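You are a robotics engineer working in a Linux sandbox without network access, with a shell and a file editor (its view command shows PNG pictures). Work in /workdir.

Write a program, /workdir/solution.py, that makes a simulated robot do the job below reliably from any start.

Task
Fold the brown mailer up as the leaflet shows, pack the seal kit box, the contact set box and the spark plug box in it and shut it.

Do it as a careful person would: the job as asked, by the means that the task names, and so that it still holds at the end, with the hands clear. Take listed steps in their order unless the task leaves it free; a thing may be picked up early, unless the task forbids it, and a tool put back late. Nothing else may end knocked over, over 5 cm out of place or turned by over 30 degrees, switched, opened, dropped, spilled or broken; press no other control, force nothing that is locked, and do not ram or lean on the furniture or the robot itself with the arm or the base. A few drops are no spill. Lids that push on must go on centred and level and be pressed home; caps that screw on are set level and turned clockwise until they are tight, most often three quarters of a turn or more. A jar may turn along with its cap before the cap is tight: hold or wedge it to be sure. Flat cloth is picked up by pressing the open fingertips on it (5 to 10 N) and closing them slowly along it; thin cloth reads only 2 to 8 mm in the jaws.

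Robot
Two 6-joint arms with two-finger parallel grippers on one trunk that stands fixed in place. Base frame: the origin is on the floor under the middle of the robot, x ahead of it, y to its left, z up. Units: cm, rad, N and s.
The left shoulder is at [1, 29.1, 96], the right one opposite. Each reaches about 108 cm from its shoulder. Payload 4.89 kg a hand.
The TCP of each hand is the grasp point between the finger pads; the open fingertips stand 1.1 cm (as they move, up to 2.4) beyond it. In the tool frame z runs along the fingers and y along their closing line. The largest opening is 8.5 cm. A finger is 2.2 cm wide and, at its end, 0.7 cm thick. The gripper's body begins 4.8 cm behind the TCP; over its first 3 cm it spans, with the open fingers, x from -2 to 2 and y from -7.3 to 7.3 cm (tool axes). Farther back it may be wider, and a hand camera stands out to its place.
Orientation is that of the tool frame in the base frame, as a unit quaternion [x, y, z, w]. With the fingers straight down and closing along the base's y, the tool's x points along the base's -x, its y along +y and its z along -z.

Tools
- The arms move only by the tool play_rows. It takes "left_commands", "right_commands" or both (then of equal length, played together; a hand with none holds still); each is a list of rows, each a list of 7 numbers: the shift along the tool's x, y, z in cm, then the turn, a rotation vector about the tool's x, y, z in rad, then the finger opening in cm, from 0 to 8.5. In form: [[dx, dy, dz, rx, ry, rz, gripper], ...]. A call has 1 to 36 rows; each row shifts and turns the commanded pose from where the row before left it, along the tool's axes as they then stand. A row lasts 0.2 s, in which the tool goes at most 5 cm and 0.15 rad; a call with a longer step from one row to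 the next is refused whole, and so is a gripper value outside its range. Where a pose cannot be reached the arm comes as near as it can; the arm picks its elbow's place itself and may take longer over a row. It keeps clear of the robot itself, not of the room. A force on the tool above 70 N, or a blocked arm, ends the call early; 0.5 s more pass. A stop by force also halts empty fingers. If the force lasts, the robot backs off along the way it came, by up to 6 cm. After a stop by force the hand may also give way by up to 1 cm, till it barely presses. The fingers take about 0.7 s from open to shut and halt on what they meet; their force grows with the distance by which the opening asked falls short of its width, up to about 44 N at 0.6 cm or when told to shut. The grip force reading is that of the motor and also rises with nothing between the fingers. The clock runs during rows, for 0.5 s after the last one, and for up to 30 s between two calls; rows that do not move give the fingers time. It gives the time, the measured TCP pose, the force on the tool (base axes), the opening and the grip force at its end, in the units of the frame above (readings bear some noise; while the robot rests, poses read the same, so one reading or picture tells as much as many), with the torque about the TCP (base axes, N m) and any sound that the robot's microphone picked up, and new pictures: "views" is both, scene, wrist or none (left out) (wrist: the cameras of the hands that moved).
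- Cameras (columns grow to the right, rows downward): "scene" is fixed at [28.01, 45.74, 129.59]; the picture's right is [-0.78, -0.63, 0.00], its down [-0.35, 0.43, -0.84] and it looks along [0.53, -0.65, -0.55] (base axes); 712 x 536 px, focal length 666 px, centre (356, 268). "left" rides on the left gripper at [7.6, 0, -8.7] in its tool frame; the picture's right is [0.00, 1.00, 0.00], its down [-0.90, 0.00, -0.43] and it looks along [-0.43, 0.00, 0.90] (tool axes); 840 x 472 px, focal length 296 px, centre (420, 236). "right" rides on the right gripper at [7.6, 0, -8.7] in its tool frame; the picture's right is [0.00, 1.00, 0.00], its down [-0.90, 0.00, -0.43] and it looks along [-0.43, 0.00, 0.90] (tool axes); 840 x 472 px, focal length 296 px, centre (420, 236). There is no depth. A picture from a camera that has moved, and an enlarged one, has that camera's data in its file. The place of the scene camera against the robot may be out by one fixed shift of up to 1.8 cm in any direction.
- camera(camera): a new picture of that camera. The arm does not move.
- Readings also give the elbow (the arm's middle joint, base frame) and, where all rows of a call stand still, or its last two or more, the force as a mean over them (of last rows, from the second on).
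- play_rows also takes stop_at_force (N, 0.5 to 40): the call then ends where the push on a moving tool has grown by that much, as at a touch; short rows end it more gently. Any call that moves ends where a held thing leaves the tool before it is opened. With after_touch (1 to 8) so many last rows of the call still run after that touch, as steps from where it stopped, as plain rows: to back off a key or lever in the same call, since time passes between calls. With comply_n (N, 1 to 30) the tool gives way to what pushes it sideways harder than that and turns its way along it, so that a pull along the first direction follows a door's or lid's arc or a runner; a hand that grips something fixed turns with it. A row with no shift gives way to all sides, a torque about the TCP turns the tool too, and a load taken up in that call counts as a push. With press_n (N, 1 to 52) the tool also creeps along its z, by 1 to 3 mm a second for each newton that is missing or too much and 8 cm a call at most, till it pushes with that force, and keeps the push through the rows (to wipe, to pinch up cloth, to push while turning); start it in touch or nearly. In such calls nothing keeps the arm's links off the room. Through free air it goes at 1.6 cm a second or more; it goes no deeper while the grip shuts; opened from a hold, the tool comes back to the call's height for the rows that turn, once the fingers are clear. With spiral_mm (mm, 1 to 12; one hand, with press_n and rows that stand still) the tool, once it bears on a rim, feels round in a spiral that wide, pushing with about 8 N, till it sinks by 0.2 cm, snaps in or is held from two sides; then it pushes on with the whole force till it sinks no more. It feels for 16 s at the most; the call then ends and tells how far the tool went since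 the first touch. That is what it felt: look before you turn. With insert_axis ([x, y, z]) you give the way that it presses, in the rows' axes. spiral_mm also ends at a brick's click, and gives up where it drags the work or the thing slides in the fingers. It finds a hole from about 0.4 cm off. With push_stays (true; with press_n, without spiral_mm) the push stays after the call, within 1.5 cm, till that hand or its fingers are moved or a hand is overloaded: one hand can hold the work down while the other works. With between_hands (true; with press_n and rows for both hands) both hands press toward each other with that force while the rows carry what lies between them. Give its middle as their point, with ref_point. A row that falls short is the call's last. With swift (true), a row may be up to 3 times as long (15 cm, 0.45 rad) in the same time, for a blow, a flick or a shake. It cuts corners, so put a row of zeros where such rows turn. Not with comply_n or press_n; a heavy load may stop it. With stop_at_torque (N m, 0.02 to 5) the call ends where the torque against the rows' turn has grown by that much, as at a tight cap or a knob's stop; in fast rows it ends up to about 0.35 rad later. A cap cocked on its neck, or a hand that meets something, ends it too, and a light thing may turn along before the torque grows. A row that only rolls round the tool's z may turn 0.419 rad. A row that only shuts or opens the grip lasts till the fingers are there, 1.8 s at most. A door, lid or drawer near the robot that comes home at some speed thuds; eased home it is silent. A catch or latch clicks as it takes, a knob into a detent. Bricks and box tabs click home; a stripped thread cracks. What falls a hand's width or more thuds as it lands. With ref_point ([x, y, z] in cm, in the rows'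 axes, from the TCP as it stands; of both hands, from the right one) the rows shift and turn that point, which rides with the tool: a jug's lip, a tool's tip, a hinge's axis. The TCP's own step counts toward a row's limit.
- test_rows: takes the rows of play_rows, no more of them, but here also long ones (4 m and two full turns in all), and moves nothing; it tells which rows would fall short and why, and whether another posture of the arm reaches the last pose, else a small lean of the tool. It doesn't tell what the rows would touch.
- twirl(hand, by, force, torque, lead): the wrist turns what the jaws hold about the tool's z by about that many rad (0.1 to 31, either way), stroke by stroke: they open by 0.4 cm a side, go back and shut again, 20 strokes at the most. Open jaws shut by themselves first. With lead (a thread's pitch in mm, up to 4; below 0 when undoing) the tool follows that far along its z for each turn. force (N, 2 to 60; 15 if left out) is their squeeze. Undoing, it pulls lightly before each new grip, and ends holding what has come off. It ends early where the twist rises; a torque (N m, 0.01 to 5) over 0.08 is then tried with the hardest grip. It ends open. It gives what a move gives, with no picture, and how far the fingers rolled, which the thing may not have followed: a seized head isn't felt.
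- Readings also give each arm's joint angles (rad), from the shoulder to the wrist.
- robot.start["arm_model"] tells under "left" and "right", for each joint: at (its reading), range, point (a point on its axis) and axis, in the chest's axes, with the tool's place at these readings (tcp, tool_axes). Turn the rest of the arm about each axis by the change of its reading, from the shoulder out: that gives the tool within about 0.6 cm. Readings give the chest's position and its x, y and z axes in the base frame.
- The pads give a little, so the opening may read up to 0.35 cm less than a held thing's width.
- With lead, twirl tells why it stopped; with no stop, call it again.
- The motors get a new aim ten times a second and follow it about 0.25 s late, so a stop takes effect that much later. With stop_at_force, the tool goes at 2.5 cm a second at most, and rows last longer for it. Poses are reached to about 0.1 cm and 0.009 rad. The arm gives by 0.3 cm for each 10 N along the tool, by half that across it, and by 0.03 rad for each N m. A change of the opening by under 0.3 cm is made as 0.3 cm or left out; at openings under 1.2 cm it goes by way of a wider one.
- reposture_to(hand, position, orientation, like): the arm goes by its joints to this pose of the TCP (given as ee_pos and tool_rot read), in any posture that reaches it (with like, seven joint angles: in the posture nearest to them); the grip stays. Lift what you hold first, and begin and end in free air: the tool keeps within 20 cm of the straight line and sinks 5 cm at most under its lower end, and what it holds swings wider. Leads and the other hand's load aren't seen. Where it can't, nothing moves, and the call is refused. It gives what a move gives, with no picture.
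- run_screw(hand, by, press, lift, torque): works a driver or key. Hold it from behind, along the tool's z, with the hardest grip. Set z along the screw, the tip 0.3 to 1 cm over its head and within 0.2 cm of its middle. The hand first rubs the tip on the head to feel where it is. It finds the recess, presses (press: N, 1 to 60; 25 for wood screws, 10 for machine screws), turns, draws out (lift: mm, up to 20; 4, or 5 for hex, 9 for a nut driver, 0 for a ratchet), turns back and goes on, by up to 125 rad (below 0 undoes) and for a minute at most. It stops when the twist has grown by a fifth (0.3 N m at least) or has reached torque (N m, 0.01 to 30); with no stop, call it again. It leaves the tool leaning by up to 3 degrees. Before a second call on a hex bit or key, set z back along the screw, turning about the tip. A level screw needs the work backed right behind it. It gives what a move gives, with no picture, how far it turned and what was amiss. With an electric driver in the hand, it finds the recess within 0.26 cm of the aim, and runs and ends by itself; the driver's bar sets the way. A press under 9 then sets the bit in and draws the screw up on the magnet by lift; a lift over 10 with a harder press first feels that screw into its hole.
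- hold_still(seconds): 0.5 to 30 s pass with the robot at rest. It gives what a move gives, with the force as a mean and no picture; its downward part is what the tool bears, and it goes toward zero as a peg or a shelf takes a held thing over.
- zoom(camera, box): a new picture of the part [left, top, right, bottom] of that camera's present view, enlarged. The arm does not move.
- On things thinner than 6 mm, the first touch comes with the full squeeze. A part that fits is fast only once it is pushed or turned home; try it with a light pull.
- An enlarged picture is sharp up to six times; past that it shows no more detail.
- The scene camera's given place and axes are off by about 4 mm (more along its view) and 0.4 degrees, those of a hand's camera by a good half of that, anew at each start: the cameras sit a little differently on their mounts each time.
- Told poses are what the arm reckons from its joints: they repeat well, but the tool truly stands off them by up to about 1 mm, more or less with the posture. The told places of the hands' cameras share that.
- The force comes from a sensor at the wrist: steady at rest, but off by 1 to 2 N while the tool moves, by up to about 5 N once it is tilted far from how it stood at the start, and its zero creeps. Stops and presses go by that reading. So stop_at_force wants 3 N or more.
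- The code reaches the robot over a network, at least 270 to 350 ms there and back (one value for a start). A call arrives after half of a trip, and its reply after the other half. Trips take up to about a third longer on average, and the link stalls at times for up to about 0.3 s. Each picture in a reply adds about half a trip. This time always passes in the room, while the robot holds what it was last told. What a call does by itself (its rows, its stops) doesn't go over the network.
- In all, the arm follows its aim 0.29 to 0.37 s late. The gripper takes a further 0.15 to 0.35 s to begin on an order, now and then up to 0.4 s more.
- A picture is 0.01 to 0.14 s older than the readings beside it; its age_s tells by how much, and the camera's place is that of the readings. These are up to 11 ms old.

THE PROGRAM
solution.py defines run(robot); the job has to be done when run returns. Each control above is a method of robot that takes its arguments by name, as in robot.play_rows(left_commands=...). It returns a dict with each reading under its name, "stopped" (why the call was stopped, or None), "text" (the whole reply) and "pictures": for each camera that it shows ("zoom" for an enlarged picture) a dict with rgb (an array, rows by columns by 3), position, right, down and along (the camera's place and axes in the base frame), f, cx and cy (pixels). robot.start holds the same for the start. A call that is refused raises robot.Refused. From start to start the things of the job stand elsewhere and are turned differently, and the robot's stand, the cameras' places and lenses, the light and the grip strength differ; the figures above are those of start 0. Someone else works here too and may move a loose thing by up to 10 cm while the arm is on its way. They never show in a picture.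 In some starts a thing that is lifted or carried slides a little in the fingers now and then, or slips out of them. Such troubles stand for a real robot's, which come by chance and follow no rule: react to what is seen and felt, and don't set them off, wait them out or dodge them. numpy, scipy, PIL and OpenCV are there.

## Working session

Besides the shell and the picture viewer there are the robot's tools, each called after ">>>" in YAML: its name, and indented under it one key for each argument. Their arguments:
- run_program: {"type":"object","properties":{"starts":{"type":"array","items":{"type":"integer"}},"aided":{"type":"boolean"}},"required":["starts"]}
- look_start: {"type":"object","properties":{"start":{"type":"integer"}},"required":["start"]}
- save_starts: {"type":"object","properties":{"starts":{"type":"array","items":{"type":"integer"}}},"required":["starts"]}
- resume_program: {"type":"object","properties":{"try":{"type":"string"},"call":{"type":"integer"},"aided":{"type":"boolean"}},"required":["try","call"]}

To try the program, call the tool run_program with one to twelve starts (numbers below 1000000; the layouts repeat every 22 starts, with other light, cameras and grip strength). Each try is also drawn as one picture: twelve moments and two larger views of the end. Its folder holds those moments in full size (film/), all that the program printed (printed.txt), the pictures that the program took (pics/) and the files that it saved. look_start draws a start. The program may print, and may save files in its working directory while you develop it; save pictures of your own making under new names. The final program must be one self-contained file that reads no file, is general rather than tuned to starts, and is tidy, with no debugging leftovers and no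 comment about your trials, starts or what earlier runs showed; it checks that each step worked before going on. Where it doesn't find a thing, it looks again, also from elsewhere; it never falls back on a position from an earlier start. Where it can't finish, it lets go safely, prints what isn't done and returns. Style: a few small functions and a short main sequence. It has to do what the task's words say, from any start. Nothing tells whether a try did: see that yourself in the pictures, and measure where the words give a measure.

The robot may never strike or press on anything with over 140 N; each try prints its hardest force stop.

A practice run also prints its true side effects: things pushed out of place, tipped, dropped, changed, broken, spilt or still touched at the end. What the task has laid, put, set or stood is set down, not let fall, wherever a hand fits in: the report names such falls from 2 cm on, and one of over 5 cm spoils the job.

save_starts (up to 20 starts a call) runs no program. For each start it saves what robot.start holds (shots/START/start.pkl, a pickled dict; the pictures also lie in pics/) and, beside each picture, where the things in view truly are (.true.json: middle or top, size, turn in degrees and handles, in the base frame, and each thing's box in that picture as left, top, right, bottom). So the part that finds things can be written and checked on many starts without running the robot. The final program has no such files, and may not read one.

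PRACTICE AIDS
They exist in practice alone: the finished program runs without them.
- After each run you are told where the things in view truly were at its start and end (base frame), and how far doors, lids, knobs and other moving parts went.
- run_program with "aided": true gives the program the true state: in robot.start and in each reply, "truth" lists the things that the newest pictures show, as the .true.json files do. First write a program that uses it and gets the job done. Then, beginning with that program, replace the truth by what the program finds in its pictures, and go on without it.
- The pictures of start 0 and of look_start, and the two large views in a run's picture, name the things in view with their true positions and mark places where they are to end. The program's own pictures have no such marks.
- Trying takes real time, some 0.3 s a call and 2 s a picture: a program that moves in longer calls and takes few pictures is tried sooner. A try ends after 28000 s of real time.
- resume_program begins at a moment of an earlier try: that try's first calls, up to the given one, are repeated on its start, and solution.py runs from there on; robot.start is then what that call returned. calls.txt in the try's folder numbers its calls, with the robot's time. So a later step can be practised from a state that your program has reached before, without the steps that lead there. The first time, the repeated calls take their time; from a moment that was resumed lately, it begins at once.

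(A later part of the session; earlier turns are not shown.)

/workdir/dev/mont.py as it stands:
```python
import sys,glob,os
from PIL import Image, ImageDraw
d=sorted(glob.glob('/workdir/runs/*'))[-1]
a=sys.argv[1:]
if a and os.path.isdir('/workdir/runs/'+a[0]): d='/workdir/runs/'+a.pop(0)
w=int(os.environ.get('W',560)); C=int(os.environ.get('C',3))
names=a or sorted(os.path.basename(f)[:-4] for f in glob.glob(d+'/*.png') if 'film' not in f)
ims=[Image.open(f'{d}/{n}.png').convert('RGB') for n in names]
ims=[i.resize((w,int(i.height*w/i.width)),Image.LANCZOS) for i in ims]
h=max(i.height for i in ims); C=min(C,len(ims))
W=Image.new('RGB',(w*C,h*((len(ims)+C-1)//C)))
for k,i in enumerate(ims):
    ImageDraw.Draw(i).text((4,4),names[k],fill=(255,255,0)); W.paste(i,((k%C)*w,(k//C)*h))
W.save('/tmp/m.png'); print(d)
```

```bash
cd /workdir/dev; ls -la; cat lib0.py; cat e6.py
```

```text
total 68
drwxr-xr-x 2 agent agent 4096 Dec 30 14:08 .
drwxr-xr-x 7 agent agent 4096 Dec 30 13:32 ..
-rw-r--r-- 1 agent agent  722 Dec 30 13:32 e1.py
-rw-r--r-- 1 agent agent 1283 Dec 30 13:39 e2.py
-rw-r--r-- 1 agent agent 1326 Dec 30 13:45 e3.py
-rw-r--r-- 1 agent agent 2207 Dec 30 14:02 e4.py
-rw-r--r-- 1 agent agent 1159 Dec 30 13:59 e5.py
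-rw-r--r-- 1 agent agent 2292 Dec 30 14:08 e6.py
-rw-r--r-- 1 agent agent 5142 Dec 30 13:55 fake.py
-rw-r--r-- 1 agent agent 5156 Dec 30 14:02 lib0.py
-rwxr-xr-x 1 agent agent   55 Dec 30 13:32 mk.sh
-rw-r--r-- 1 agent agent  718 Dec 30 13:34 mont.py
-rw-r--r-- 1 agent agent 1072 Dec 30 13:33 rect.py
-rw-r--r-- 1 agent agent  792 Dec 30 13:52 tops.py
import numpy as np, json, time, pickle
from scipy.spatial.transform import Rotation as Rot
from PIL import Image
A=np.array
def unit(v):
    v=np.asarray(v,float); return v/np.linalg.norm(v)
def rv(v): return Rot.from_rotvec(np.asarray(v,float)).as_matrix()
def Rz(d): return rv([0,0,np.radians(d)])
def Ry(d): return rv([0,np.radians(d),0])
def Rx(d): return rv([np.radians(d),0,0])
DOWN=np.diag([-1.,1,-1])
def frame(z,x):
    z=unit(z); x=np.asarray(x,float); x=unit(x-z*(x@z)); return np.c_[x,np.cross(z,x),z]
LOG=open('log.txt','w')
def log(*a):
    print(*[str(np.round(x,2).tolist()).replace(' ','') if isinstance(x,np.ndarray) else (round(x,2) if isinstance(x,float) else x) for x in a],file=LOG,flush=True)
class Bot:
    def __init__(s,robot):
        s.r=robot; s.last=robot.start; s.n=0
        s.g={h:min(8.5,max(0,robot.start[h+'_gripper_width'])) for h in ('left','right')}
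        s.cmd={h:s.pose(h) for h in ('left','right')}
    def sync(s,*hs):
        for h in hs or ('left','right'): s.cmd[h]=s.pose(h)
    def pose(s,h):
        return A(s.last[h+'_ee_pos'],float),Rot.from_quat(s.last[h+'_tool_rot']).as_matrix()
    def force(s,h): return A(s.last[h+'_wrist_force'])
    def rows(s,h,way,v,w):
        p,R=s.cmd[h]; out=[]; g=s.g[h]
        for wp in way:
            q=p if wp[0] is None else np.asarray(wp[0],float); Q=R if wp[1] is None else wp[1]
            if len(wp)>2 and wp[2] is not None: g=wp[2]
            t=Rot.from_matrix(R.T@Q).as_rotvec()
            n=int(max(1,np.ceil(np.linalg.norm(q-p)/v-1e-6),np.ceil(np.linalg.norm(t)/w-1e-6),wp[3] if len(wp)>3 else 1))
            d=(q-p)/n
            for i in range(n):
                out.append([*(R.T@d),*(t/n),g]); R=R@rv(t/n)
            p,R=q,Q
        s.g[h]=g; s.cmd[h]=(p,R)
        return out
    def go(s,left=None,right=None,v=4.,w=.14,views='none',**kw):
        rows={h:s.rows(h,way,v,w) for h,way in (('left',left),('right',right)) if way}
        n=max(len(x) for x in rows.values())
        for h in rows: rows[h]+= [[0]*6+[s.g[h]]]*(n-len(rows[h]))
        for i in range(0,n,36):
            a={h+'_commands':[[float(x) for x in r] for r in rows[h][i:i+36]] for h in rows}
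            s.last=s.r.play_rows(views=views if i+36>=n else 'none',**a,**kw); s.n+=1
            log('call',s.n,'t',s.last['t'],*[x for h in ('left','right') for x in (h[0].upper(),*((s.B.tip(h),) if h in rows else ()),'F',s.force(h),s.last[h+'_gripper_width'])],(s.last['stopped'] or '')[:60], *[l for l in s.last['text'].split('\n') if 'sound' in l or 'short' in l or 'hear' in l])
            if s.last['stopped']:
                s.sync(*rows); break
        return s.last
    def shot(s,cam,name=None,box=None):
        r=s.r.zoom(camera=cam,box=list(box)) if box is not None else s.r.camera(camera=cam); s.n+=1
        P=r['pictures']['zoom' if box is not None else cam]
        if name: Image.fromarray(P['rgb']).save(name+'.png'); pickle.dump(P,open(name+'.pkl','wb'))
        s.truth={t['name'].replace('brown mailer ',''):t for t in r.get('truth',[])}
        return P
    def angles(s):
        log('   ',' '.join(sorted(''.join(w[0] for w in k.split())+'=%g'%t['now'] for k,t in s.truth.items() if 'now' in t)),[(t['centre'],t['yaw'],t['tilt']) for k,t in s.truth.items() if k=='brown mailer'])
    def look(s,name=None,cam='scene',box=None):
        s.shot(cam,name,box); s.angles()
def at(point,R,off=(0,0,2.4)):
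    return np.asarray(point,float)-R@A(off,float)
def boxof(P,c,r):
    d=A(c,float)-P['position']; z=d@P['along']; x=d@P['right']/z*P['f']+P['cx']; y=d@P['down']/z*P['f']+P['cy']; k=r/z*P['f']
    H,W=P['rgb'].shape[:2]
    return [int(max(0,x-k*1.33)),int(max(0,y-k)),int(min(W,x+k*1.33)),int(min(H,y+k))]
PIV={'front wall':(-5.65,0),'back wall':(5.65,0),'left outer wall':(0,9.85),'right outer wall':(0,-9.85)}
class Box:
    def __init__(s,b):
        s.b=b; b.B=s; b.truth={t['name'].replace('brown mailer ',''):t for t in b.r.start['truth']}; s.update()
    def update(s):
        T=s.b.truth; m=T['brown mailer']; s.c=A([*m['centre'][:2],74.]); s.yaw=m['yaw']+90
        s.Y=Rz(s.yaw)
    def __call__(s,u,v,z): return s.c+s.Y@A([u,v,z],float)
    def loc(s,p): return s.Y.T@(p-s.c)
    def tip(s,h,off=(0,0,2.4)):
        p,R=s.b.pose(h); return s.loc(p+R@A(off))
    def wp(s,pt,R,off=(0,0,2.4),g=0,n=1):
        R=s.Y@R; return (at(s(*pt),R,off),R,g,n)
sin=lambda a:np.sin(np.radians(a)); cos=lambda a:np.cos(np.radians(a))
TIP=A([(x,y*k,z) for x in(-1.07,1.07) for y in(-1,1) for k,z in((.42,-.03),(.7,-.4))])
def low(R): return (-(TIP@R.T)[:,2]).max()
def onto(B,u,v,z,R,n=1,g=0):
    """lowest point of the closed tip at height z"""
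    return B.wp((u,v,z+low(R)),R,n=n,g=g)
def hold(B,u,v,R,d=.9,above=5):
    return [onto(B,u,v,above,R),onto(B,u,v,1.,R),onto(B,u,v,.3,R,2),onto(B,u-.12*d,v,.3-d,R,2)]
def against(B,hinge,flat,up,a,r,R,gap=0.,n=1):
    """closed tip against the outer face of a flap (flat -> up is its way) at angle a, r from the hinge"""
    flat,up=A(flat,float),A(up,float); rad=flat*cos(a)+up*sin(a); out=flat*sin(a)-up*cos(a)
    h=(-(TIP@R.T)@out).max()
    return B.wp(A(hinge,float)+rad*r+out*(.15+h+gap),R,n=n)
def mix(a,xs,ys): return float(np.interp(a,xs,ys))
def run(robot):
    b=Bot(robot); B=Box(b)
    zb=boxof(robot.start['pictures']['scene'],B(4,3,3),24)
    tiny=(0,0,20,20); X=(-1.07,0,2.36)
    # op A
    RR=Rx(30)@Ry(5)@Rz(90)@DOWN; V=2.5
    b.go(right=hold(B,10.2,V,RR),left=[B.wp((-12.2,V,8),DOWN,X),B.wp((-12.2,V,1),DOWN,X),B.wp((-12.2,V,-.12),DOWN,X,n=4)])
    b.go(left=[B.wp((-11.1,V,-.12),DOWN,X)],v=.25)
    def edge(a,r,lean,dz=0): return B.wp((5.65-r*cos(a),V,r*sin(a)+dz),Ry(-lean)@DOWN,X)
    b.go(left=[edge(2,16.72,0),edge(5,16.68,5),edge(10,16.62,15),edge(15,16.55,28),edge(20,16.5,40)],v=.5,w=.06)
    b.look(None,box=tiny)
    RL=Ry(-40)@DOWN
    up=lambda a,r=15.8: against(B,(5.65,V,.15),(-1,0,0),(0,0,1),a,r,RL)
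    b.go(left=[up(25,17),up(32,16.3),up(40,16),up(50),up(62),up(74)],v=1.5)
    b.look('a',box=zb)
    b.go(left=[up(55),up(35),up(26,17.5),B.wp((-14,V+8,12),RL),B.wp((-6,22,20),DOWN)],v=3)
    b.look(None,box=tiny)
    # press base down
    R2=Ry(-35)@Rx(35)@DOWN; H=(-2.5,0)
    press=lambda a: onto(B,5.65-8.15*cos(a),H[1],8.15*sin(a)+.3,R2)
    b.go(right=[onto(B,10.2,V,2,RR),onto(B,8,V-3,12,RR),onto(B,1,-1,11,R2),press(48)],v=3)
    b.go(right=[press(36),press(24),press(12),press(3),onto(B,H[0]-.1,H[1],-.7,R2,3)],v=1)
    b.look('b',box=zb); B.update()
    # op B
    RL=Rx(-35)@DOWN; X=(1.07,0,2.36)
    def wing(a,dz,r=15.2,du=0): return B.wp((5.65+r*cos(a)+du,11-dz*.7,r*sin(a)-dz),RL,X)
    b.go(left=[B.wp((21,17,17),RL),wing(30,1.8,du=1.2)])
    b.go(left=[wing(34,2.2),wing(42,2.0),wing(50,1.8),wing(60,1.6),wing(72,1.4),wing(85,1.3)],v=1.2)
    b.look('c',box=zb)
    back=lambda a,r,v,R=RL: against(B,(5.65,v,.15),(1,0,0),(0,0,1),a,r,R)
    R3=Rx(-15)@DOWN
    b.go(left=[back(98,13.3,10),back(110,12.5,8.5),back(115,9,5,R3),back(115,4.3,2,R3),back(125,4.3,2,R3),back(135,4.3,2,R3)],v=1.2)
    b.look('d',box=zb)
    b.go(right=[onto(B,*H,.8,R2,2),onto(B,H[0]-2,H[1]-2,2,R2),onto(B,H[0]-12,H[1]-20,8,R2)])
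    b.look(None,box=tiny)
    b.go(left=[back(a,4.3,2,R3) for a in(145,155)],v=.4)
    b.look(None,box=tiny)
    b.go(left=[back(a,4.3,2,R3) for a in(162,170)],v=.4)
    b.look('e',box=zb)
    b.go(left=[back(a,4.3,2,R3) for a in(150,130,115,100)]+[B.wp((10.5,6,6),R3),B.wp((12,18,12),R3)],v=1.5)
    b.look('f',box=zb); B.update()
```

>>> run_program:
  starts: [45]
  aided: true

```text
start 45: the program ran to its end; ended at 59 s after 24 calls; force stops 1, the hardest at 78 N; side effects: pk box on the floor; picture: runs/012_start45/film.png
truly, at the start (base frame, cm): brown mailer middle [66.4, 4.2, 74.1], turned -89.0 degrees; seal kit box middle [85.7, -33.1, 74.9], turned 91.0 degrees; brown mailer inside top [66.8, 4.2, 74.3], turned -89.0 degrees; contact set box middle [81.7, -16.3, 74.9], turned -81.0 degrees; spark plug box middle [91.9, 34.4, 75.1], turned -142.0 degrees; brown mailer right inner wall middle [66.7, -14.9, 74.1], turned to 0.0 degrees (shut 90.0, open 0.0); brown mailer right wall top middle [66.6, -11.8, 74.1], turned to 0.0 degrees (shut 90.0, open 0.0); brown mailer left inner wall middle [66.1, 23.4, 74.1], turned to 0.0 degrees (shut 90.0, open 0.0); brown mailer right front ear middle [58.1, -7.9, 74.1], turned to -0.0 degrees (shut 90.0, open 0.0); brown mailer right outer wall middle [66.6, -8.5, 74.1], turned to -0.0 degrees (shut 90.0, open 0.0); brown mailer left wall top middle [66.1, 20.2, 74.1], turned to 0.0 degrees (shut 90.0, open 0.0); brown mailer left outer wall middle [66.2, 17.0, 74.1], turned to -0.0 degrees (shut 90.0, open 0.0); brown mailer left back ear middle [74.6, 16.3, 74.1], turned to 0.0 degrees (shut 90.0, open 0.0); brown mailer right back ear middle [75.0, -7.6, 74.1], turned to 0.0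 degrees (shut 90.0, open 0.0); brown mailer left front ear middle [57.8, 16.1, 74.1], turned to -0.0 degrees (shut 90.0, open 0.0); brown mailer left lid wing middle [83.2, 15.3, 74.1], turned to 0.0 degrees (shut 90.0, open 0.0)
truly, at the end (base frame, cm): brown mailer middle [49.7, -19.1, 4.4], turned -135.0 degrees; seal kit box middle [85.7, -33.1, 74.9], turned 91.0 degrees; contact set box middle [81.7, -16.3, 74.9], turned -81.0 degrees; spark plug box middle [91.9, 34.4, 75.1], turned -142.0 degrees; leaflet middle [113.4, 9.6, 87.3], turned -90.0 degrees
truly, parts that move: brown mailer right inner wall turns from 90 (shut) to 0 (open) degrees: 0 at the start, 0 to 0 on the way, -0 at the end; brown mailer right wall top turns from 90 (shut) to 0 (open) degrees: 0 at the start, 0 to 0 on the way, -0 at the end; brown mailer left inner wall turns from 90 (shut) to 0 (open) degrees: 0 at the start, 0 to 0 on the way, 0 at the end; brown mailer right front ear turns from 90 (shut) to 0 (open) degrees: -0 at the start, -0 to 0.1 on the way, 0.1 at the end; brown mailer right outer wall turns from 90 (shut) to 0 (open) degrees: -0 at the start, -0 to 0.1 on the way, 0.1 at the end; brown mailer left wall top turns from 90 (shut) to 0 (open) degrees: 0 at the start, 0 to 0 on the way, 0 at the end; brown mailer left outer wall turns from 90 (shut) to 0 (open) degrees: -0 at the start, -0 to -0 on the way, 0 at the end; brown mailer left back ear turns from 90 (shut) to 0 (open) degrees: 0 at the start, 0 to 0 on the way, 0 at the end
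```

```bash
cd /workdir/dev; cat $(python3 mont.py)/log.txt
```

```text
call 1 t 4.3 L [-13.23,2.44,-0.14] F [0.0,-0.5,0.4] 0.0 R [10.22,2.53,0.76] F [-2.8,0.9,12.7] 0.0 
call 2 t 6.4 L [-12.53,2.5,-0.2] F [-9.8,1.0,2.3] 0.0 R F [-2.2,0.8,12.3] 0.0 
call 3 t 10.5 L [-10.99,2.49,4.95] F [-8.5,0.4,2.2] 0.0 R F [1.9,1.8,11.7] 0.0 
    bw=16.5 fw=8.6 l=0.4 lbe=0 lfe=0 llw=0.1 low=0 rbe=0 rfe=0 rlw=0 tf=-0 [([66.8, 4.2, 75.8], -89.0, 17)]
call 5 t 14.8 L [0.18,2.45,15.08] F [-0.2,-0.1,0.5] 0.0 R F [1.4,2.1,14.5] 0.0 
    bw=65.8 fw=5.2 l=5.6 lbe=0 lfe=0 llw=0.2 low=0 rbe=0 rfe=0 rlw=0.1 tf=-0 [([70.4, 4.3, 80.1], -89.0, 71)]
call 7 t 19.9 L [-6.04,22.01,20.04] F [0.0,-0.2,-0.4] 0.0 R F [1.3,1.7,12.7] 0.0 
    bw=28.8 fw=1.4 l=1 lbe=0 llw=0.2 low=0 lwt=-0 rbe=0 rlw=0.1 row=0 tf=-0 [([67.2, 4.2, 77.0], -89.0, 29)]
call 9 t 24.9 L F [-0.3,0.0,-0.1] 0.0 R [0.2,-0.02,7.16] F [-2.1,0.0,-1.4] 0.0 
call 10 t 28.1 L F [0.0,0.0,0.0] 0.0 R [-2.52,-0.04,0.9] F [-3.9,-2.7,14.1] 0.0 
    bw=27.6 fw=1.2 lbe=0 lfe=0 low=0 lwt=-0 rbe=0 rfe=0 riw=-0 row=0 rwt=-0 [([66.4, 4.2, 74.1], -89.0, 0)]
call 12 t 32.3 L [21.13,9.75,5.84] F [0.1,-0.7,-0.2] 0.0 R F [-3.5,-1.7,15.0] 0.0 
call 13 t 36.3 L [8.16,10.13,13.88] F [2.2,-1.2,-1.3] 0.0 R F [-3.6,-2.3,15.2] 0.0 
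    bw=80.3 fw=1.2 l=7.7 lbe=0 lfe=0 llw=3.2 low=0 rbe=0 rfe=0 row=0 tf=-0 [([66.4, 4.2, 74.1], -89.0, 0)]
call 15 t 41.4 L [4.97,3.35,7.62] F [1.5,3.1,1.0] 0.0 R F [-3.4,1.3,2.7] 0.0 stopped in row 18 (left hand): the force on the tool passed 
    bw=104 fw=1.2 l=4.2 lbe=0 llw=1.4 low=0 rbe=0 rfe=0 rlw=0.1 row=0.1 tf=0.9 [([66.5, 4.1, 74.1], -90.0, 0)]
call 17 t 45.1 L F [0.6,-0.1,-0.1] 0.0 R [-14.41,-20.08,9.19] F [-2.5,0.3,-1.8] 0.0 
    bw=95.2 fw=1 l=3.3 lbe=0 llw=1.4 low=0 lwt=0 rbe=0 rfe=0 rlw=0.1 tf=0.9 [([65.5, 4.0, 74.2], -88.0, 1)]
call 19 t 49.9 L [2.16,2.21,2.85] F [1.5,2.0,4.1] 0.0 R F [-2.2,0.5,-2.1] 0.0 
    bw=56.4 fw=1 l=-0.8 lbe=0 lfe=-0 llw=0.9 rfe=0.1 rlw=0.1 row=0.1 rwt=-0 tf=1.5 [([56.1, -8.1, 74.1], -51.0, 3)]
call 21 t 52.4 L [1.66,2.06,1.32] F [0.7,-0.7,0.1] 0.0 R F [-2.3,0.6,-2.0] 0.0 
    l=-1.7 llw=0.6 rlw=0.1 tf=1.4 [([43.9, -8.5, 31.0], -113.0, 41)]
call 23 t 58.2 L [11.65,18.18,12.46] F [0.6,-0.8,-0.4] 0.0 R F [-2.4,0.6,-2.1] 0.0  heard: thud
     [([49.7, -19.1, 4.4], -135.0, 48)]
```

View /tmp/m.png

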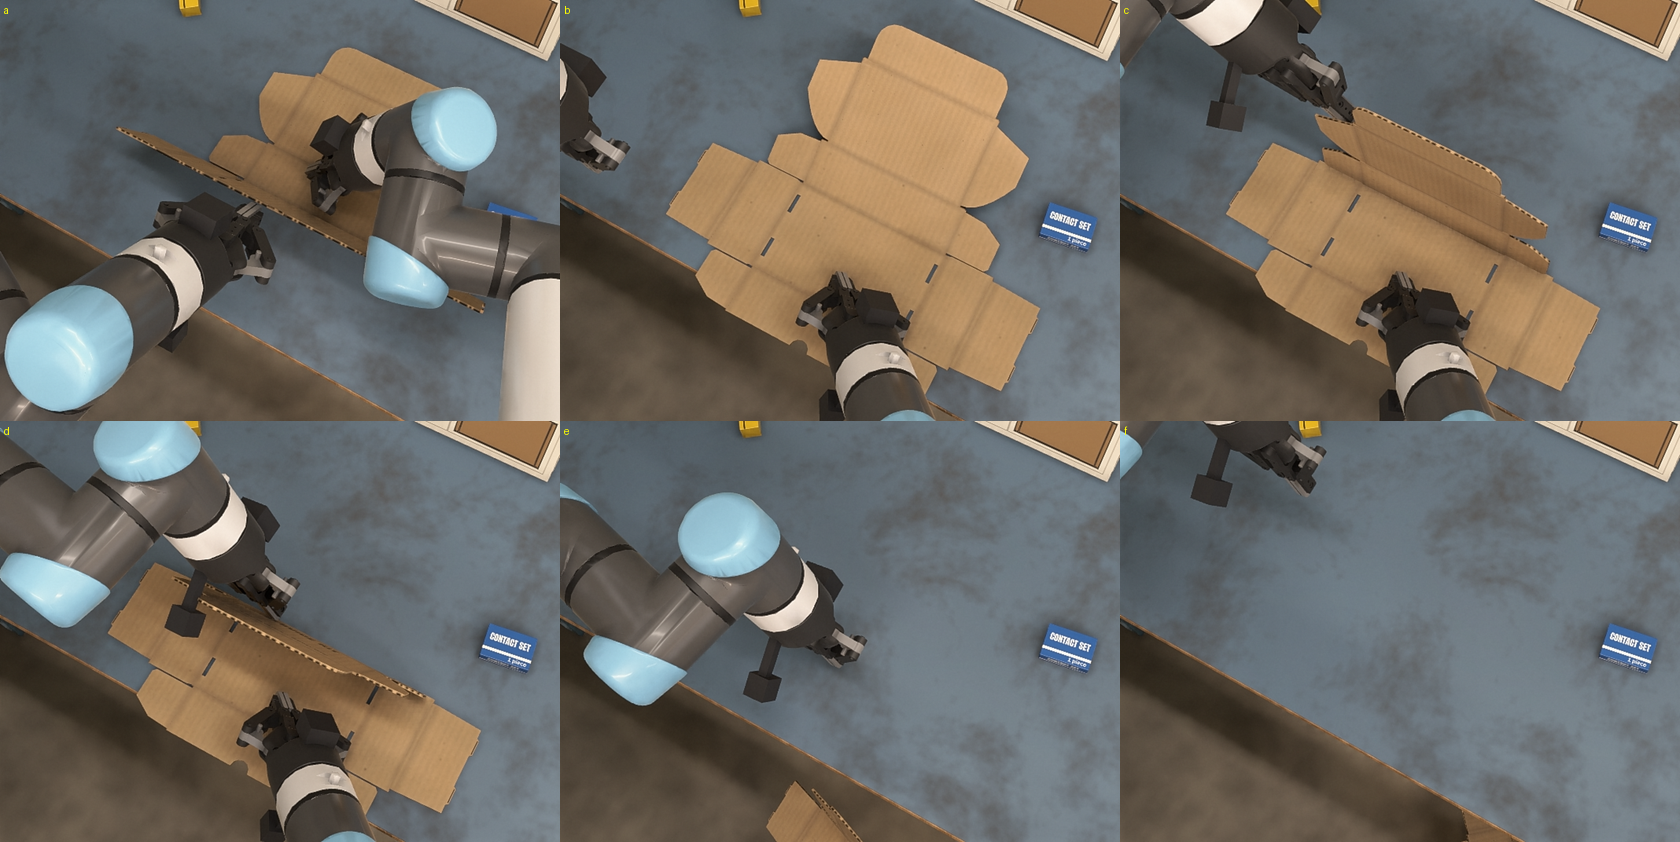

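```bash
cd /workdir/dev; cat fake.py; cat e4.py; cat mont.py
```

```text
import numpy as np, pickle
from scipy.spatial.transform import Rotation as Rot
A=np.array
def rv(v): return Rot.from_rotvec(v).as_matrix()
class Arm:
    def __init__(s,m):
        s.idx=[0,1,3,4,5,6]
        s.q0=A(m['at'])[s.idx]; s.P=A(m['point'])[s.idx]+[0,0,96]; s.W=A(m['axis'])[s.idx]; s.W/=np.linalg.norm(s.W,axis=1)[:,None]
        s.tcp=A(m['tcp'])+[0,0,96]; s.R0=Rot.from_matrix(A(m['tool_axes']).T).as_matrix(); s.rng=A(m['range'])[s.idx]; s.q=s.q0.copy()
    def fk(s,q):
        R=np.eye(3); t=np.zeros(3); Ps=[]; Ws=[]
        for i in range(6):
            p=R@s.P[i]+t; w=R@s.W[i]; Ps.append(p); Ws.append(w)
            D=rv(w*(q[i]-s.q0[i])); R=D@R; t=D@(t-p)+p
        return R@s.tcp+t,R@s.R0,A(Ps),A(Ws)
    def ik(s,p,R,q=None,it=40):
        q=(s.q if q is None else q).copy()
        for _ in range(it):
            x,Q,P,W=s.fk(q)
            e=np.r_[p-x,30*Rot.from_matrix(R@Q.T).as_rotvec()]
            if np.linalg.norm(e)<.01: break
            J=np.vstack([np.cross(W,x-P).T,30*W.T])
            d=J.T@np.linalg.solve(J@J.T+.5*np.eye(6),e)
            q=np.clip(q+d/max(1,np.abs(d).max()/.3),s.rng[:,0],s.rng[:,1])
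        return q,np.linalg.norm(e)
    def balls(s,q,g):
        x,R,P,W=s.fk(q); out=[]
        def cap(a,b,r,name):
            for t in np.linspace(0,1,max(2,int(np.linalg.norm(b-a)/2.5))): out.append((*(a+(b-a)*t),r,name))
        side=(P[4]-P[3])/np.linalg.norm(P[4]-P[3])
        cap(P[1],P[2]+side*13.1,5.8,0); cap(P[2]+side*13.1,P[2],5.8,0); cap(P[2],P[3],4.2,1)
        cap(P[3]-side*2,P[4],4.2,2)
        w3=x-R[:,2]*24.2; f=(w3-P[4])/10
        cap(P[4]-f*2,w3,4.2,3); cap(w3-R[:,2]*2,x-R[:,2]*11,4.3,4)
        T=lambda *v: x+R@A(v,float)
        cap(T(7.6,0,-9.5),T(8.6,0,-11.5),2.6,5); cap(T(-5,0,-11),T(-5,0,-13),2,5)
        tip=2.4-1.3*(g/8.5)**2
        for sg in (-1,1):
            cap(T(0,sg*(g/2+.4),tip-.9),T(0,sg*(g/2+.4),tip-3.5),.9,7)
            cap(T(0,sg*(g/2+1.6),tip-4.8),T(0,sg*(4.9+g*.07),-7),1.6,6); cap(T(0,sg*3,-8.5),T(0,0,-8),3,6)
        return A(out)
NAMES=['upper','fore','w1','w2','hand','cam','knuckle','finger']
class Refused(Exception): pass
class Fake:
    Refused=Refused
    def __init__(s,n,verbose=True):
        s.start=pickle.load(open(f'/workdir/shots/{n}/start.pkl','rb'))
        import json
        T={}
        for c in ['scene','left','right']:
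            for t in json.load(open(f'/workdir/shots/{n}/pics/000_{c}.true.json'))['things']: T[t['name']]=t
        s.start['truth']=[dict(t,now=45) if 'now' in t else t for t in T.values()]
        s.arm={h:Arm(s.start['arm_model'][h]) for h in ('left','right')}
        s.cmd={h:s.arm[h].fk(s.arm[h].q)[:2] for h in s.arm}; s.g={h:8.5 for h in s.arm}; s.t=0; s.n=0; s.verbose=verbose; s.tag=''
    def reply(s):
        r=dict(s.start); r['t']=round(s.t,1); r['text']=''; r['pictures']=dict(r['pictures'],zoom=r['pictures']['scene'])
        for h,a in s.arm.items():
            p,R=a.fk(a.q)[:2]; r[h+'_ee_pos']=p.round(2).tolist(); r[h+'_tool_rot']=Rot.from_matrix(R).as_quat().round(3).tolist(); r[h+'_gripper_width']=s.g[h]
            r[h+'_joint angles']=np.insert(a.q,2,0).tolist()
        return r
    def play_rows(s,left_commands=None,right_commands=None,**kw):
        rows={h:r for h,r in (('left',left_commands),('right',right_commands)) if r}; s.n+=1
        n=len(next(iter(rows.values()))); worst=(99,); low=(99,); err={h:0 for h in rows}; marg={h:(9,) for h in rows}
        for i in range(n):
            for h in rows:
                r=A(rows[h][i]); assert np.linalg.norm(r[:3])<=5.001 and np.linalg.norm(r[3:6])<=(.42 if abs(r[3])+abs(r[4])<1e-9 else .1501),r
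                p,R=s.cmd[h]; s.cmd[h]=(p+R@r[:3],R@rv(r[3:6])); s.g[h]=r[6]
                a=s.arm[h]; a.q,e=a.ik(*s.cmd[h]); err[h]=max(err[h],e)
                m=np.minimum(a.q-a.rng[:,0],a.rng[:,1]-a.q); m[4]=min(m[4],abs(np.sin(a.q[4]))); marg[h]=min(marg[h],(round(m.min(),2),int(m.argmin())))
            L,Rr=[s.arm[h].balls(s.arm[h].q,s.g[h]) for h in ('left','right')]
            D=np.linalg.norm(L[:,None,:3]-Rr[None,:,:3],axis=2)-L[:,None,3]-Rr[None,:,3]
            k=np.unravel_index(D.argmin(),D.shape); worst=min(worst,(round(D.min(),1),NAMES[int(L[k[0],4])],NAMES[int(Rr[k[1],4])],i))
            for h,X in (('L',L),('R',Rr)):
                X=X[(X[:,4]<7)&(X[:,4]>0)]; z=X[:,2]-X[:,3]-74; low=min(low,(round(z.min(),1),h,NAMES[int(X[z.argmin(),4])]))
        s.t+=n*.2+.9
        bad=worst[0]<3 or low[0]<1.5 or max(err.values())>.05 or min(m[0] for m in marg.values())<.25
        if s.verbose or bad: print('!!' if bad else '  ',s.n,s.tag,'rows',n,'gap',*worst,'low',*low,'err',{h:round(float(e),2) for h,e in err.items()},'marg',{h:(float(m[0]),m[1]) for h,m in marg.items()})
        return s.reply()
    def zoom(s,**k): s.n+=1; return s.reply()
    camera=zoom
    def hold_still(s,seconds): s.n+=1; s.t+=seconds; return s.reply()
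if __name__=='__main__':
    import sys,os
    os.makedirs('/tmp/fk',exist_ok=True); os.chdir('/tmp/fk')
    ns={}; exec(open('/workdir/solution.py').read(),ns)
    f=Fake(int(sys.argv[1]),len(sys.argv)>2); ns['run'](f); print('t',f.t,'calls',f.n)
def run(robot):
    b=Bot(robot); B=Box(b)
    zb=boxof(robot.start['pictures']['scene'],B(4,3,3),24)
    tiny=(0,0,20,20)
    # back wall
    RR=Ry(-35)@Rx(35)@DOWN
    H=(-2.5,2.5)
    RL=Rz(19)@DOWN; oL=(1.07,0,2.36)
    e=A([21.0,10.6,0]); n=A([cos(19),sin(19),0])
    b.go(right=hold(B,*H,RR),
         left=[B.wp(e+n*1.2+[0,0,8],RL,oL),B.wp(e+n*1.2+[0,0,1],RL,oL),B.wp(e+n*1.2+[0,0,-.12],RL,oL,n=4)])
    b.go(left=[B.wp(e-n*.3+[0,0,-.12],RL,oL)],v=.25)
    def arc(angs,r,dz=0,R=RL,o=oL,v=10.5):
        return [B.wp((5.65+ri*cos(a),v,ri*sin(a)-d),R,o) for a,ri,d in zip(angs,np.broadcast_to(r,len(angs)),np.broadcast_to(dz,len(angs)))]
    b.go(left=arc([2,4,6,8],15.35-A([.35,.4,.45,.5])),v=.4)
    b.look(None,box=tiny)
    b.go(left=arc([12,16,20,25,30],15.35-A([.55,.6,.65,.7,.75])),v=.6)
    b.look('a',box=zb)
    if b.truth.get('back wall',{'now':45})['now']<10: return
    R2=Rx(-35)@DOWN
    b.go(left=arc([40],14.6)+arc([50],14.6,R=Rx(-12)@Rz(12)@DOWN)+arc([60],14.6,R=Rx(-24)@Rz(6)@DOWN)+arc([70,80],14.6,[.7,1.4],v=10,R=R2)+[against(B,(5.65,10.3,.15),(1,0,0),(0,0,1),a,13.3,R2) for a in(95,105,115,125,135)],v=1.2)
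    b.look('b',box=zb)
    b.go(right=[onto(B,*H,.8,RR,2),onto(B,H[0]-2,H[1]-2,2,RR),onto(B,H[0]-12,H[1]-20,8,RR)])
    b.go(left=[against(B,(5.65,10.3,.15),(1,0,0),(0,0,1),a,13.3,R2) for a in(145,155,165,174)],v=1)
    b.look('c',box=zb)
    b.go(left=[against(B,(5.65,10.3,.15),(1,0,0),(0,0,1),a,13.3,R2) for a in(160,145,130,115,100,85,75)]+[B.wp((9,22,14),R2)],v=2.5)
    b.look('d',box=zb); B.update()
    # front wall
    RR=Rx(40)@Ry(-5)@DOWN; H=(2.8,1.5)
    lean=lambda a: Ry(-np.interp(a,[60,160],[45,22]))@Rx(-18)@DOWN
    b.go(right=[B.wp((-3,-8,10),RR)]+hold(B,*H,RR),
         left=[B.wp((-12,22,14),lean(0)),B.wp((-14.5,3.5,5),lean(0)),B.wp((-14.5,3.5,-2.2),lean(0))])
    fw=lambda a,r=4.6: against(B,(-5.65,3.5,.15),(-1,0,0),(0,0,1),a,r,lean(a))
    b.go(left=[B.wp((-11.2,3.5,-2.2),lean(0)),B.wp((-11.2,3.5,-1),lean(0))]+[fw(a,5.2) for a in(15,30,45)]+[fw(a) for a in (60,75,90,105,120,135,150,160,168)],v=.8)
    b.look('e',box=zb)
    b.go(left=[fw(a) for a in (150,130,110,90,70)]+[B.wp((-13,8,10),lean(70))],v=1.5)
    b.look('f',box=zb); B.update()
import sys,glob,os
from PIL import Image, ImageDraw
d=sorted(glob.glob('/workdir/runs/*'))[-1]
a=sys.argv[1:]
if a and os.path.isdir('/workdir/runs/'+a[0]): d='/workdir/runs/'+a.pop(0)
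w=int(os.environ.get('W',560)); C=int(os.environ.get('C',3))
names=a or sorted(os.path.basename(f)[:-4] for f in glob.glob(d+'/*.png') if 'film' not in f)
ims=[Image.open(f'{d}/{n}.png').convert('RGB') for n in names]
ims=[i.resize((w,int(i.height*w/i.width)),Image.LANCZOS) for i in ims]
h=max(i.height for i in ims); C=min(C,len(ims))
W=Image.new('RGB',(w*C,h*((len(ims)+C-1)//C)))
for k,i in enumerate(ims):
    ImageDraw.Draw(i).text((4,4),names[k],fill=(255,255,0)); W.paste(i,((k%C)*w,(k//C)*h))
W.save('/tmp/m.png'); print(d)
```

```bash
cd /workdir; ls runs/012_start45 runs/012_start45/film | head -50; python3 -c "
import pickle
d=pickle.load(open('shots/45/start.pkl','rb'))
print(d.keys())
for h in ('left','right'):
    print(h,[ (j.get('at'),j.get('range')) for j in d['arm_model'][h]['joints']] if 'joints' in d['arm_model'][h] else d['arm_model'][h])
"
```

```text
runs/012_start45:
a.pkl
a.png
b.pkl
b.png
c.pkl
c.png
calls.txt
d.pkl
d.png
e.pkl
e.png
f.pkl
f.png
film
film.png
log.txt
pics
printed.txt
solution.py

runs/012_start45/film:
00_0s.png
01_6s.png
02_15s.png
03_15s.png
04_20s.png
05_28s.png
06_36s.png
07_41s.png
08_50s.png
09_50s.png
10_58s.png
11_59s.png
dict_keys(['stopped', 'text', 't', 'left_ee_pos', 'left_tool_rot', 'left_wrist_force', 'left_moment', 'left_gripper_width', 'left_gripper_force', 'left_joint angles', 'left_elbow', 'right_ee_pos', 'right_tool_rot', 'right_wrist_force', 'right_moment', 'right_gripper_width', 'right_gripper_force', 'right_joint angles', 'right_elbow', 'chest position', 'chest axes', 'pictures', 'arm_model'])
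left {'at': [-0.10524, 0.35221, 0.0, 1.57638, 1.92789, 1.57237, -0.10524], 'range': [[-2.96706, 2.96706], [-1.65806, 1.95477], [0.0, 0.0], [0.03491, 2.86234], [-1.15192, 4.76475], [-2.96706, 2.96706], [-3.05433, 3.05433]], 'point': [[6.0, 42.0, 0.0], [7.45, 28.28, 0.0], [7.45, 28.28, 0.0], [20.66, 42.84, 39.89], [57.17, 46.7, 26.16], [58.5, 34.07, 26.16], [68.44, 35.13, 16.15]], 'axis': [[0.0, 0.0, -1.0], [-0.105, 0.9945, 0.0], [0.0, 0.0, 0.0], [-0.105, 0.9945, 0.0], [0.105, -0.9945, 0.0], [0.9945, 0.105, -0.0008], [0.0009, -0.0015, 1.0]], 'slides': [False, False, False, False, False, False, False], 'tcp': [68.43, 35.15, 1.94], 'tool_axes': [[-1.0, 0.0, 0.0009], [0.0, 1.0, 0.0015], [-0.0009, 0.0015, -1.0]]}
right {'at': [0.15499, 0.2536, 0.0, 1.69419, 1.94674, 1.57167, 0.15481], 'range': [[-2.96706, 2.96706], [-1.65806, 1.95477], [0.0, 0.0], [0.03491, 2.86234], [-1.15192, 4.76475], [-2.96706, 2.96706], [-3.05433, 3.05433]], 'point': [[6.0, -42.0, 0.0], [3.87, -28.37, 0.0], [3.87, -28.37, 0.0], [16.42, -39.66, 41.14], [52.44, -34.03, 26.72], [50.48, -21.49, 26.72], [60.35, -19.95, 16.71]], 'axis': [[0.0, 0.0, 1.0], [-0.1544, 0.988, 0.0], [0.0, 0.0, 0.0], [-0.1544, 0.988, 0.0], [0.1544, -0.988, 0.0], [-0.988, -0.1544, 0.0008], [-0.0007, -0.001, -1.0]], 'slides': [False, False, False, False, False, False, False], 'tcp': [60.34, -19.97, 2.5], 'tool_axes': [[-1.0, -0.0001, 0.0007], [-0.0001, 1.0, -0.001], [-0.0007, -0.001, -1.0]]}
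```

```bash
cd /workdir/dev; python3 - <<'E'
import pickle,numpy as np
from PIL import Image
d='/workdir/runs/012_start45/'
ims=[Image.open(d+n+'.png') for n in 'de']
print(ims[0].size)
W=Image.new('RGB',(1400,560))
w,h=ims[0].size
W.paste(ims[0].crop((int(w*.1),int(h*.1),int(w*.85),int(h*.9))).resize((700,560),Image.LANCZOS),(0,0))
W.paste(ims[1].crop((int(w*.1),int(h*.1),int(w*.7),int(h*.74))).resize((700,560),Image.LANCZOS),(700,0))
W.save('/tmp/m.png')
E
```

```text
(712, 536)
```

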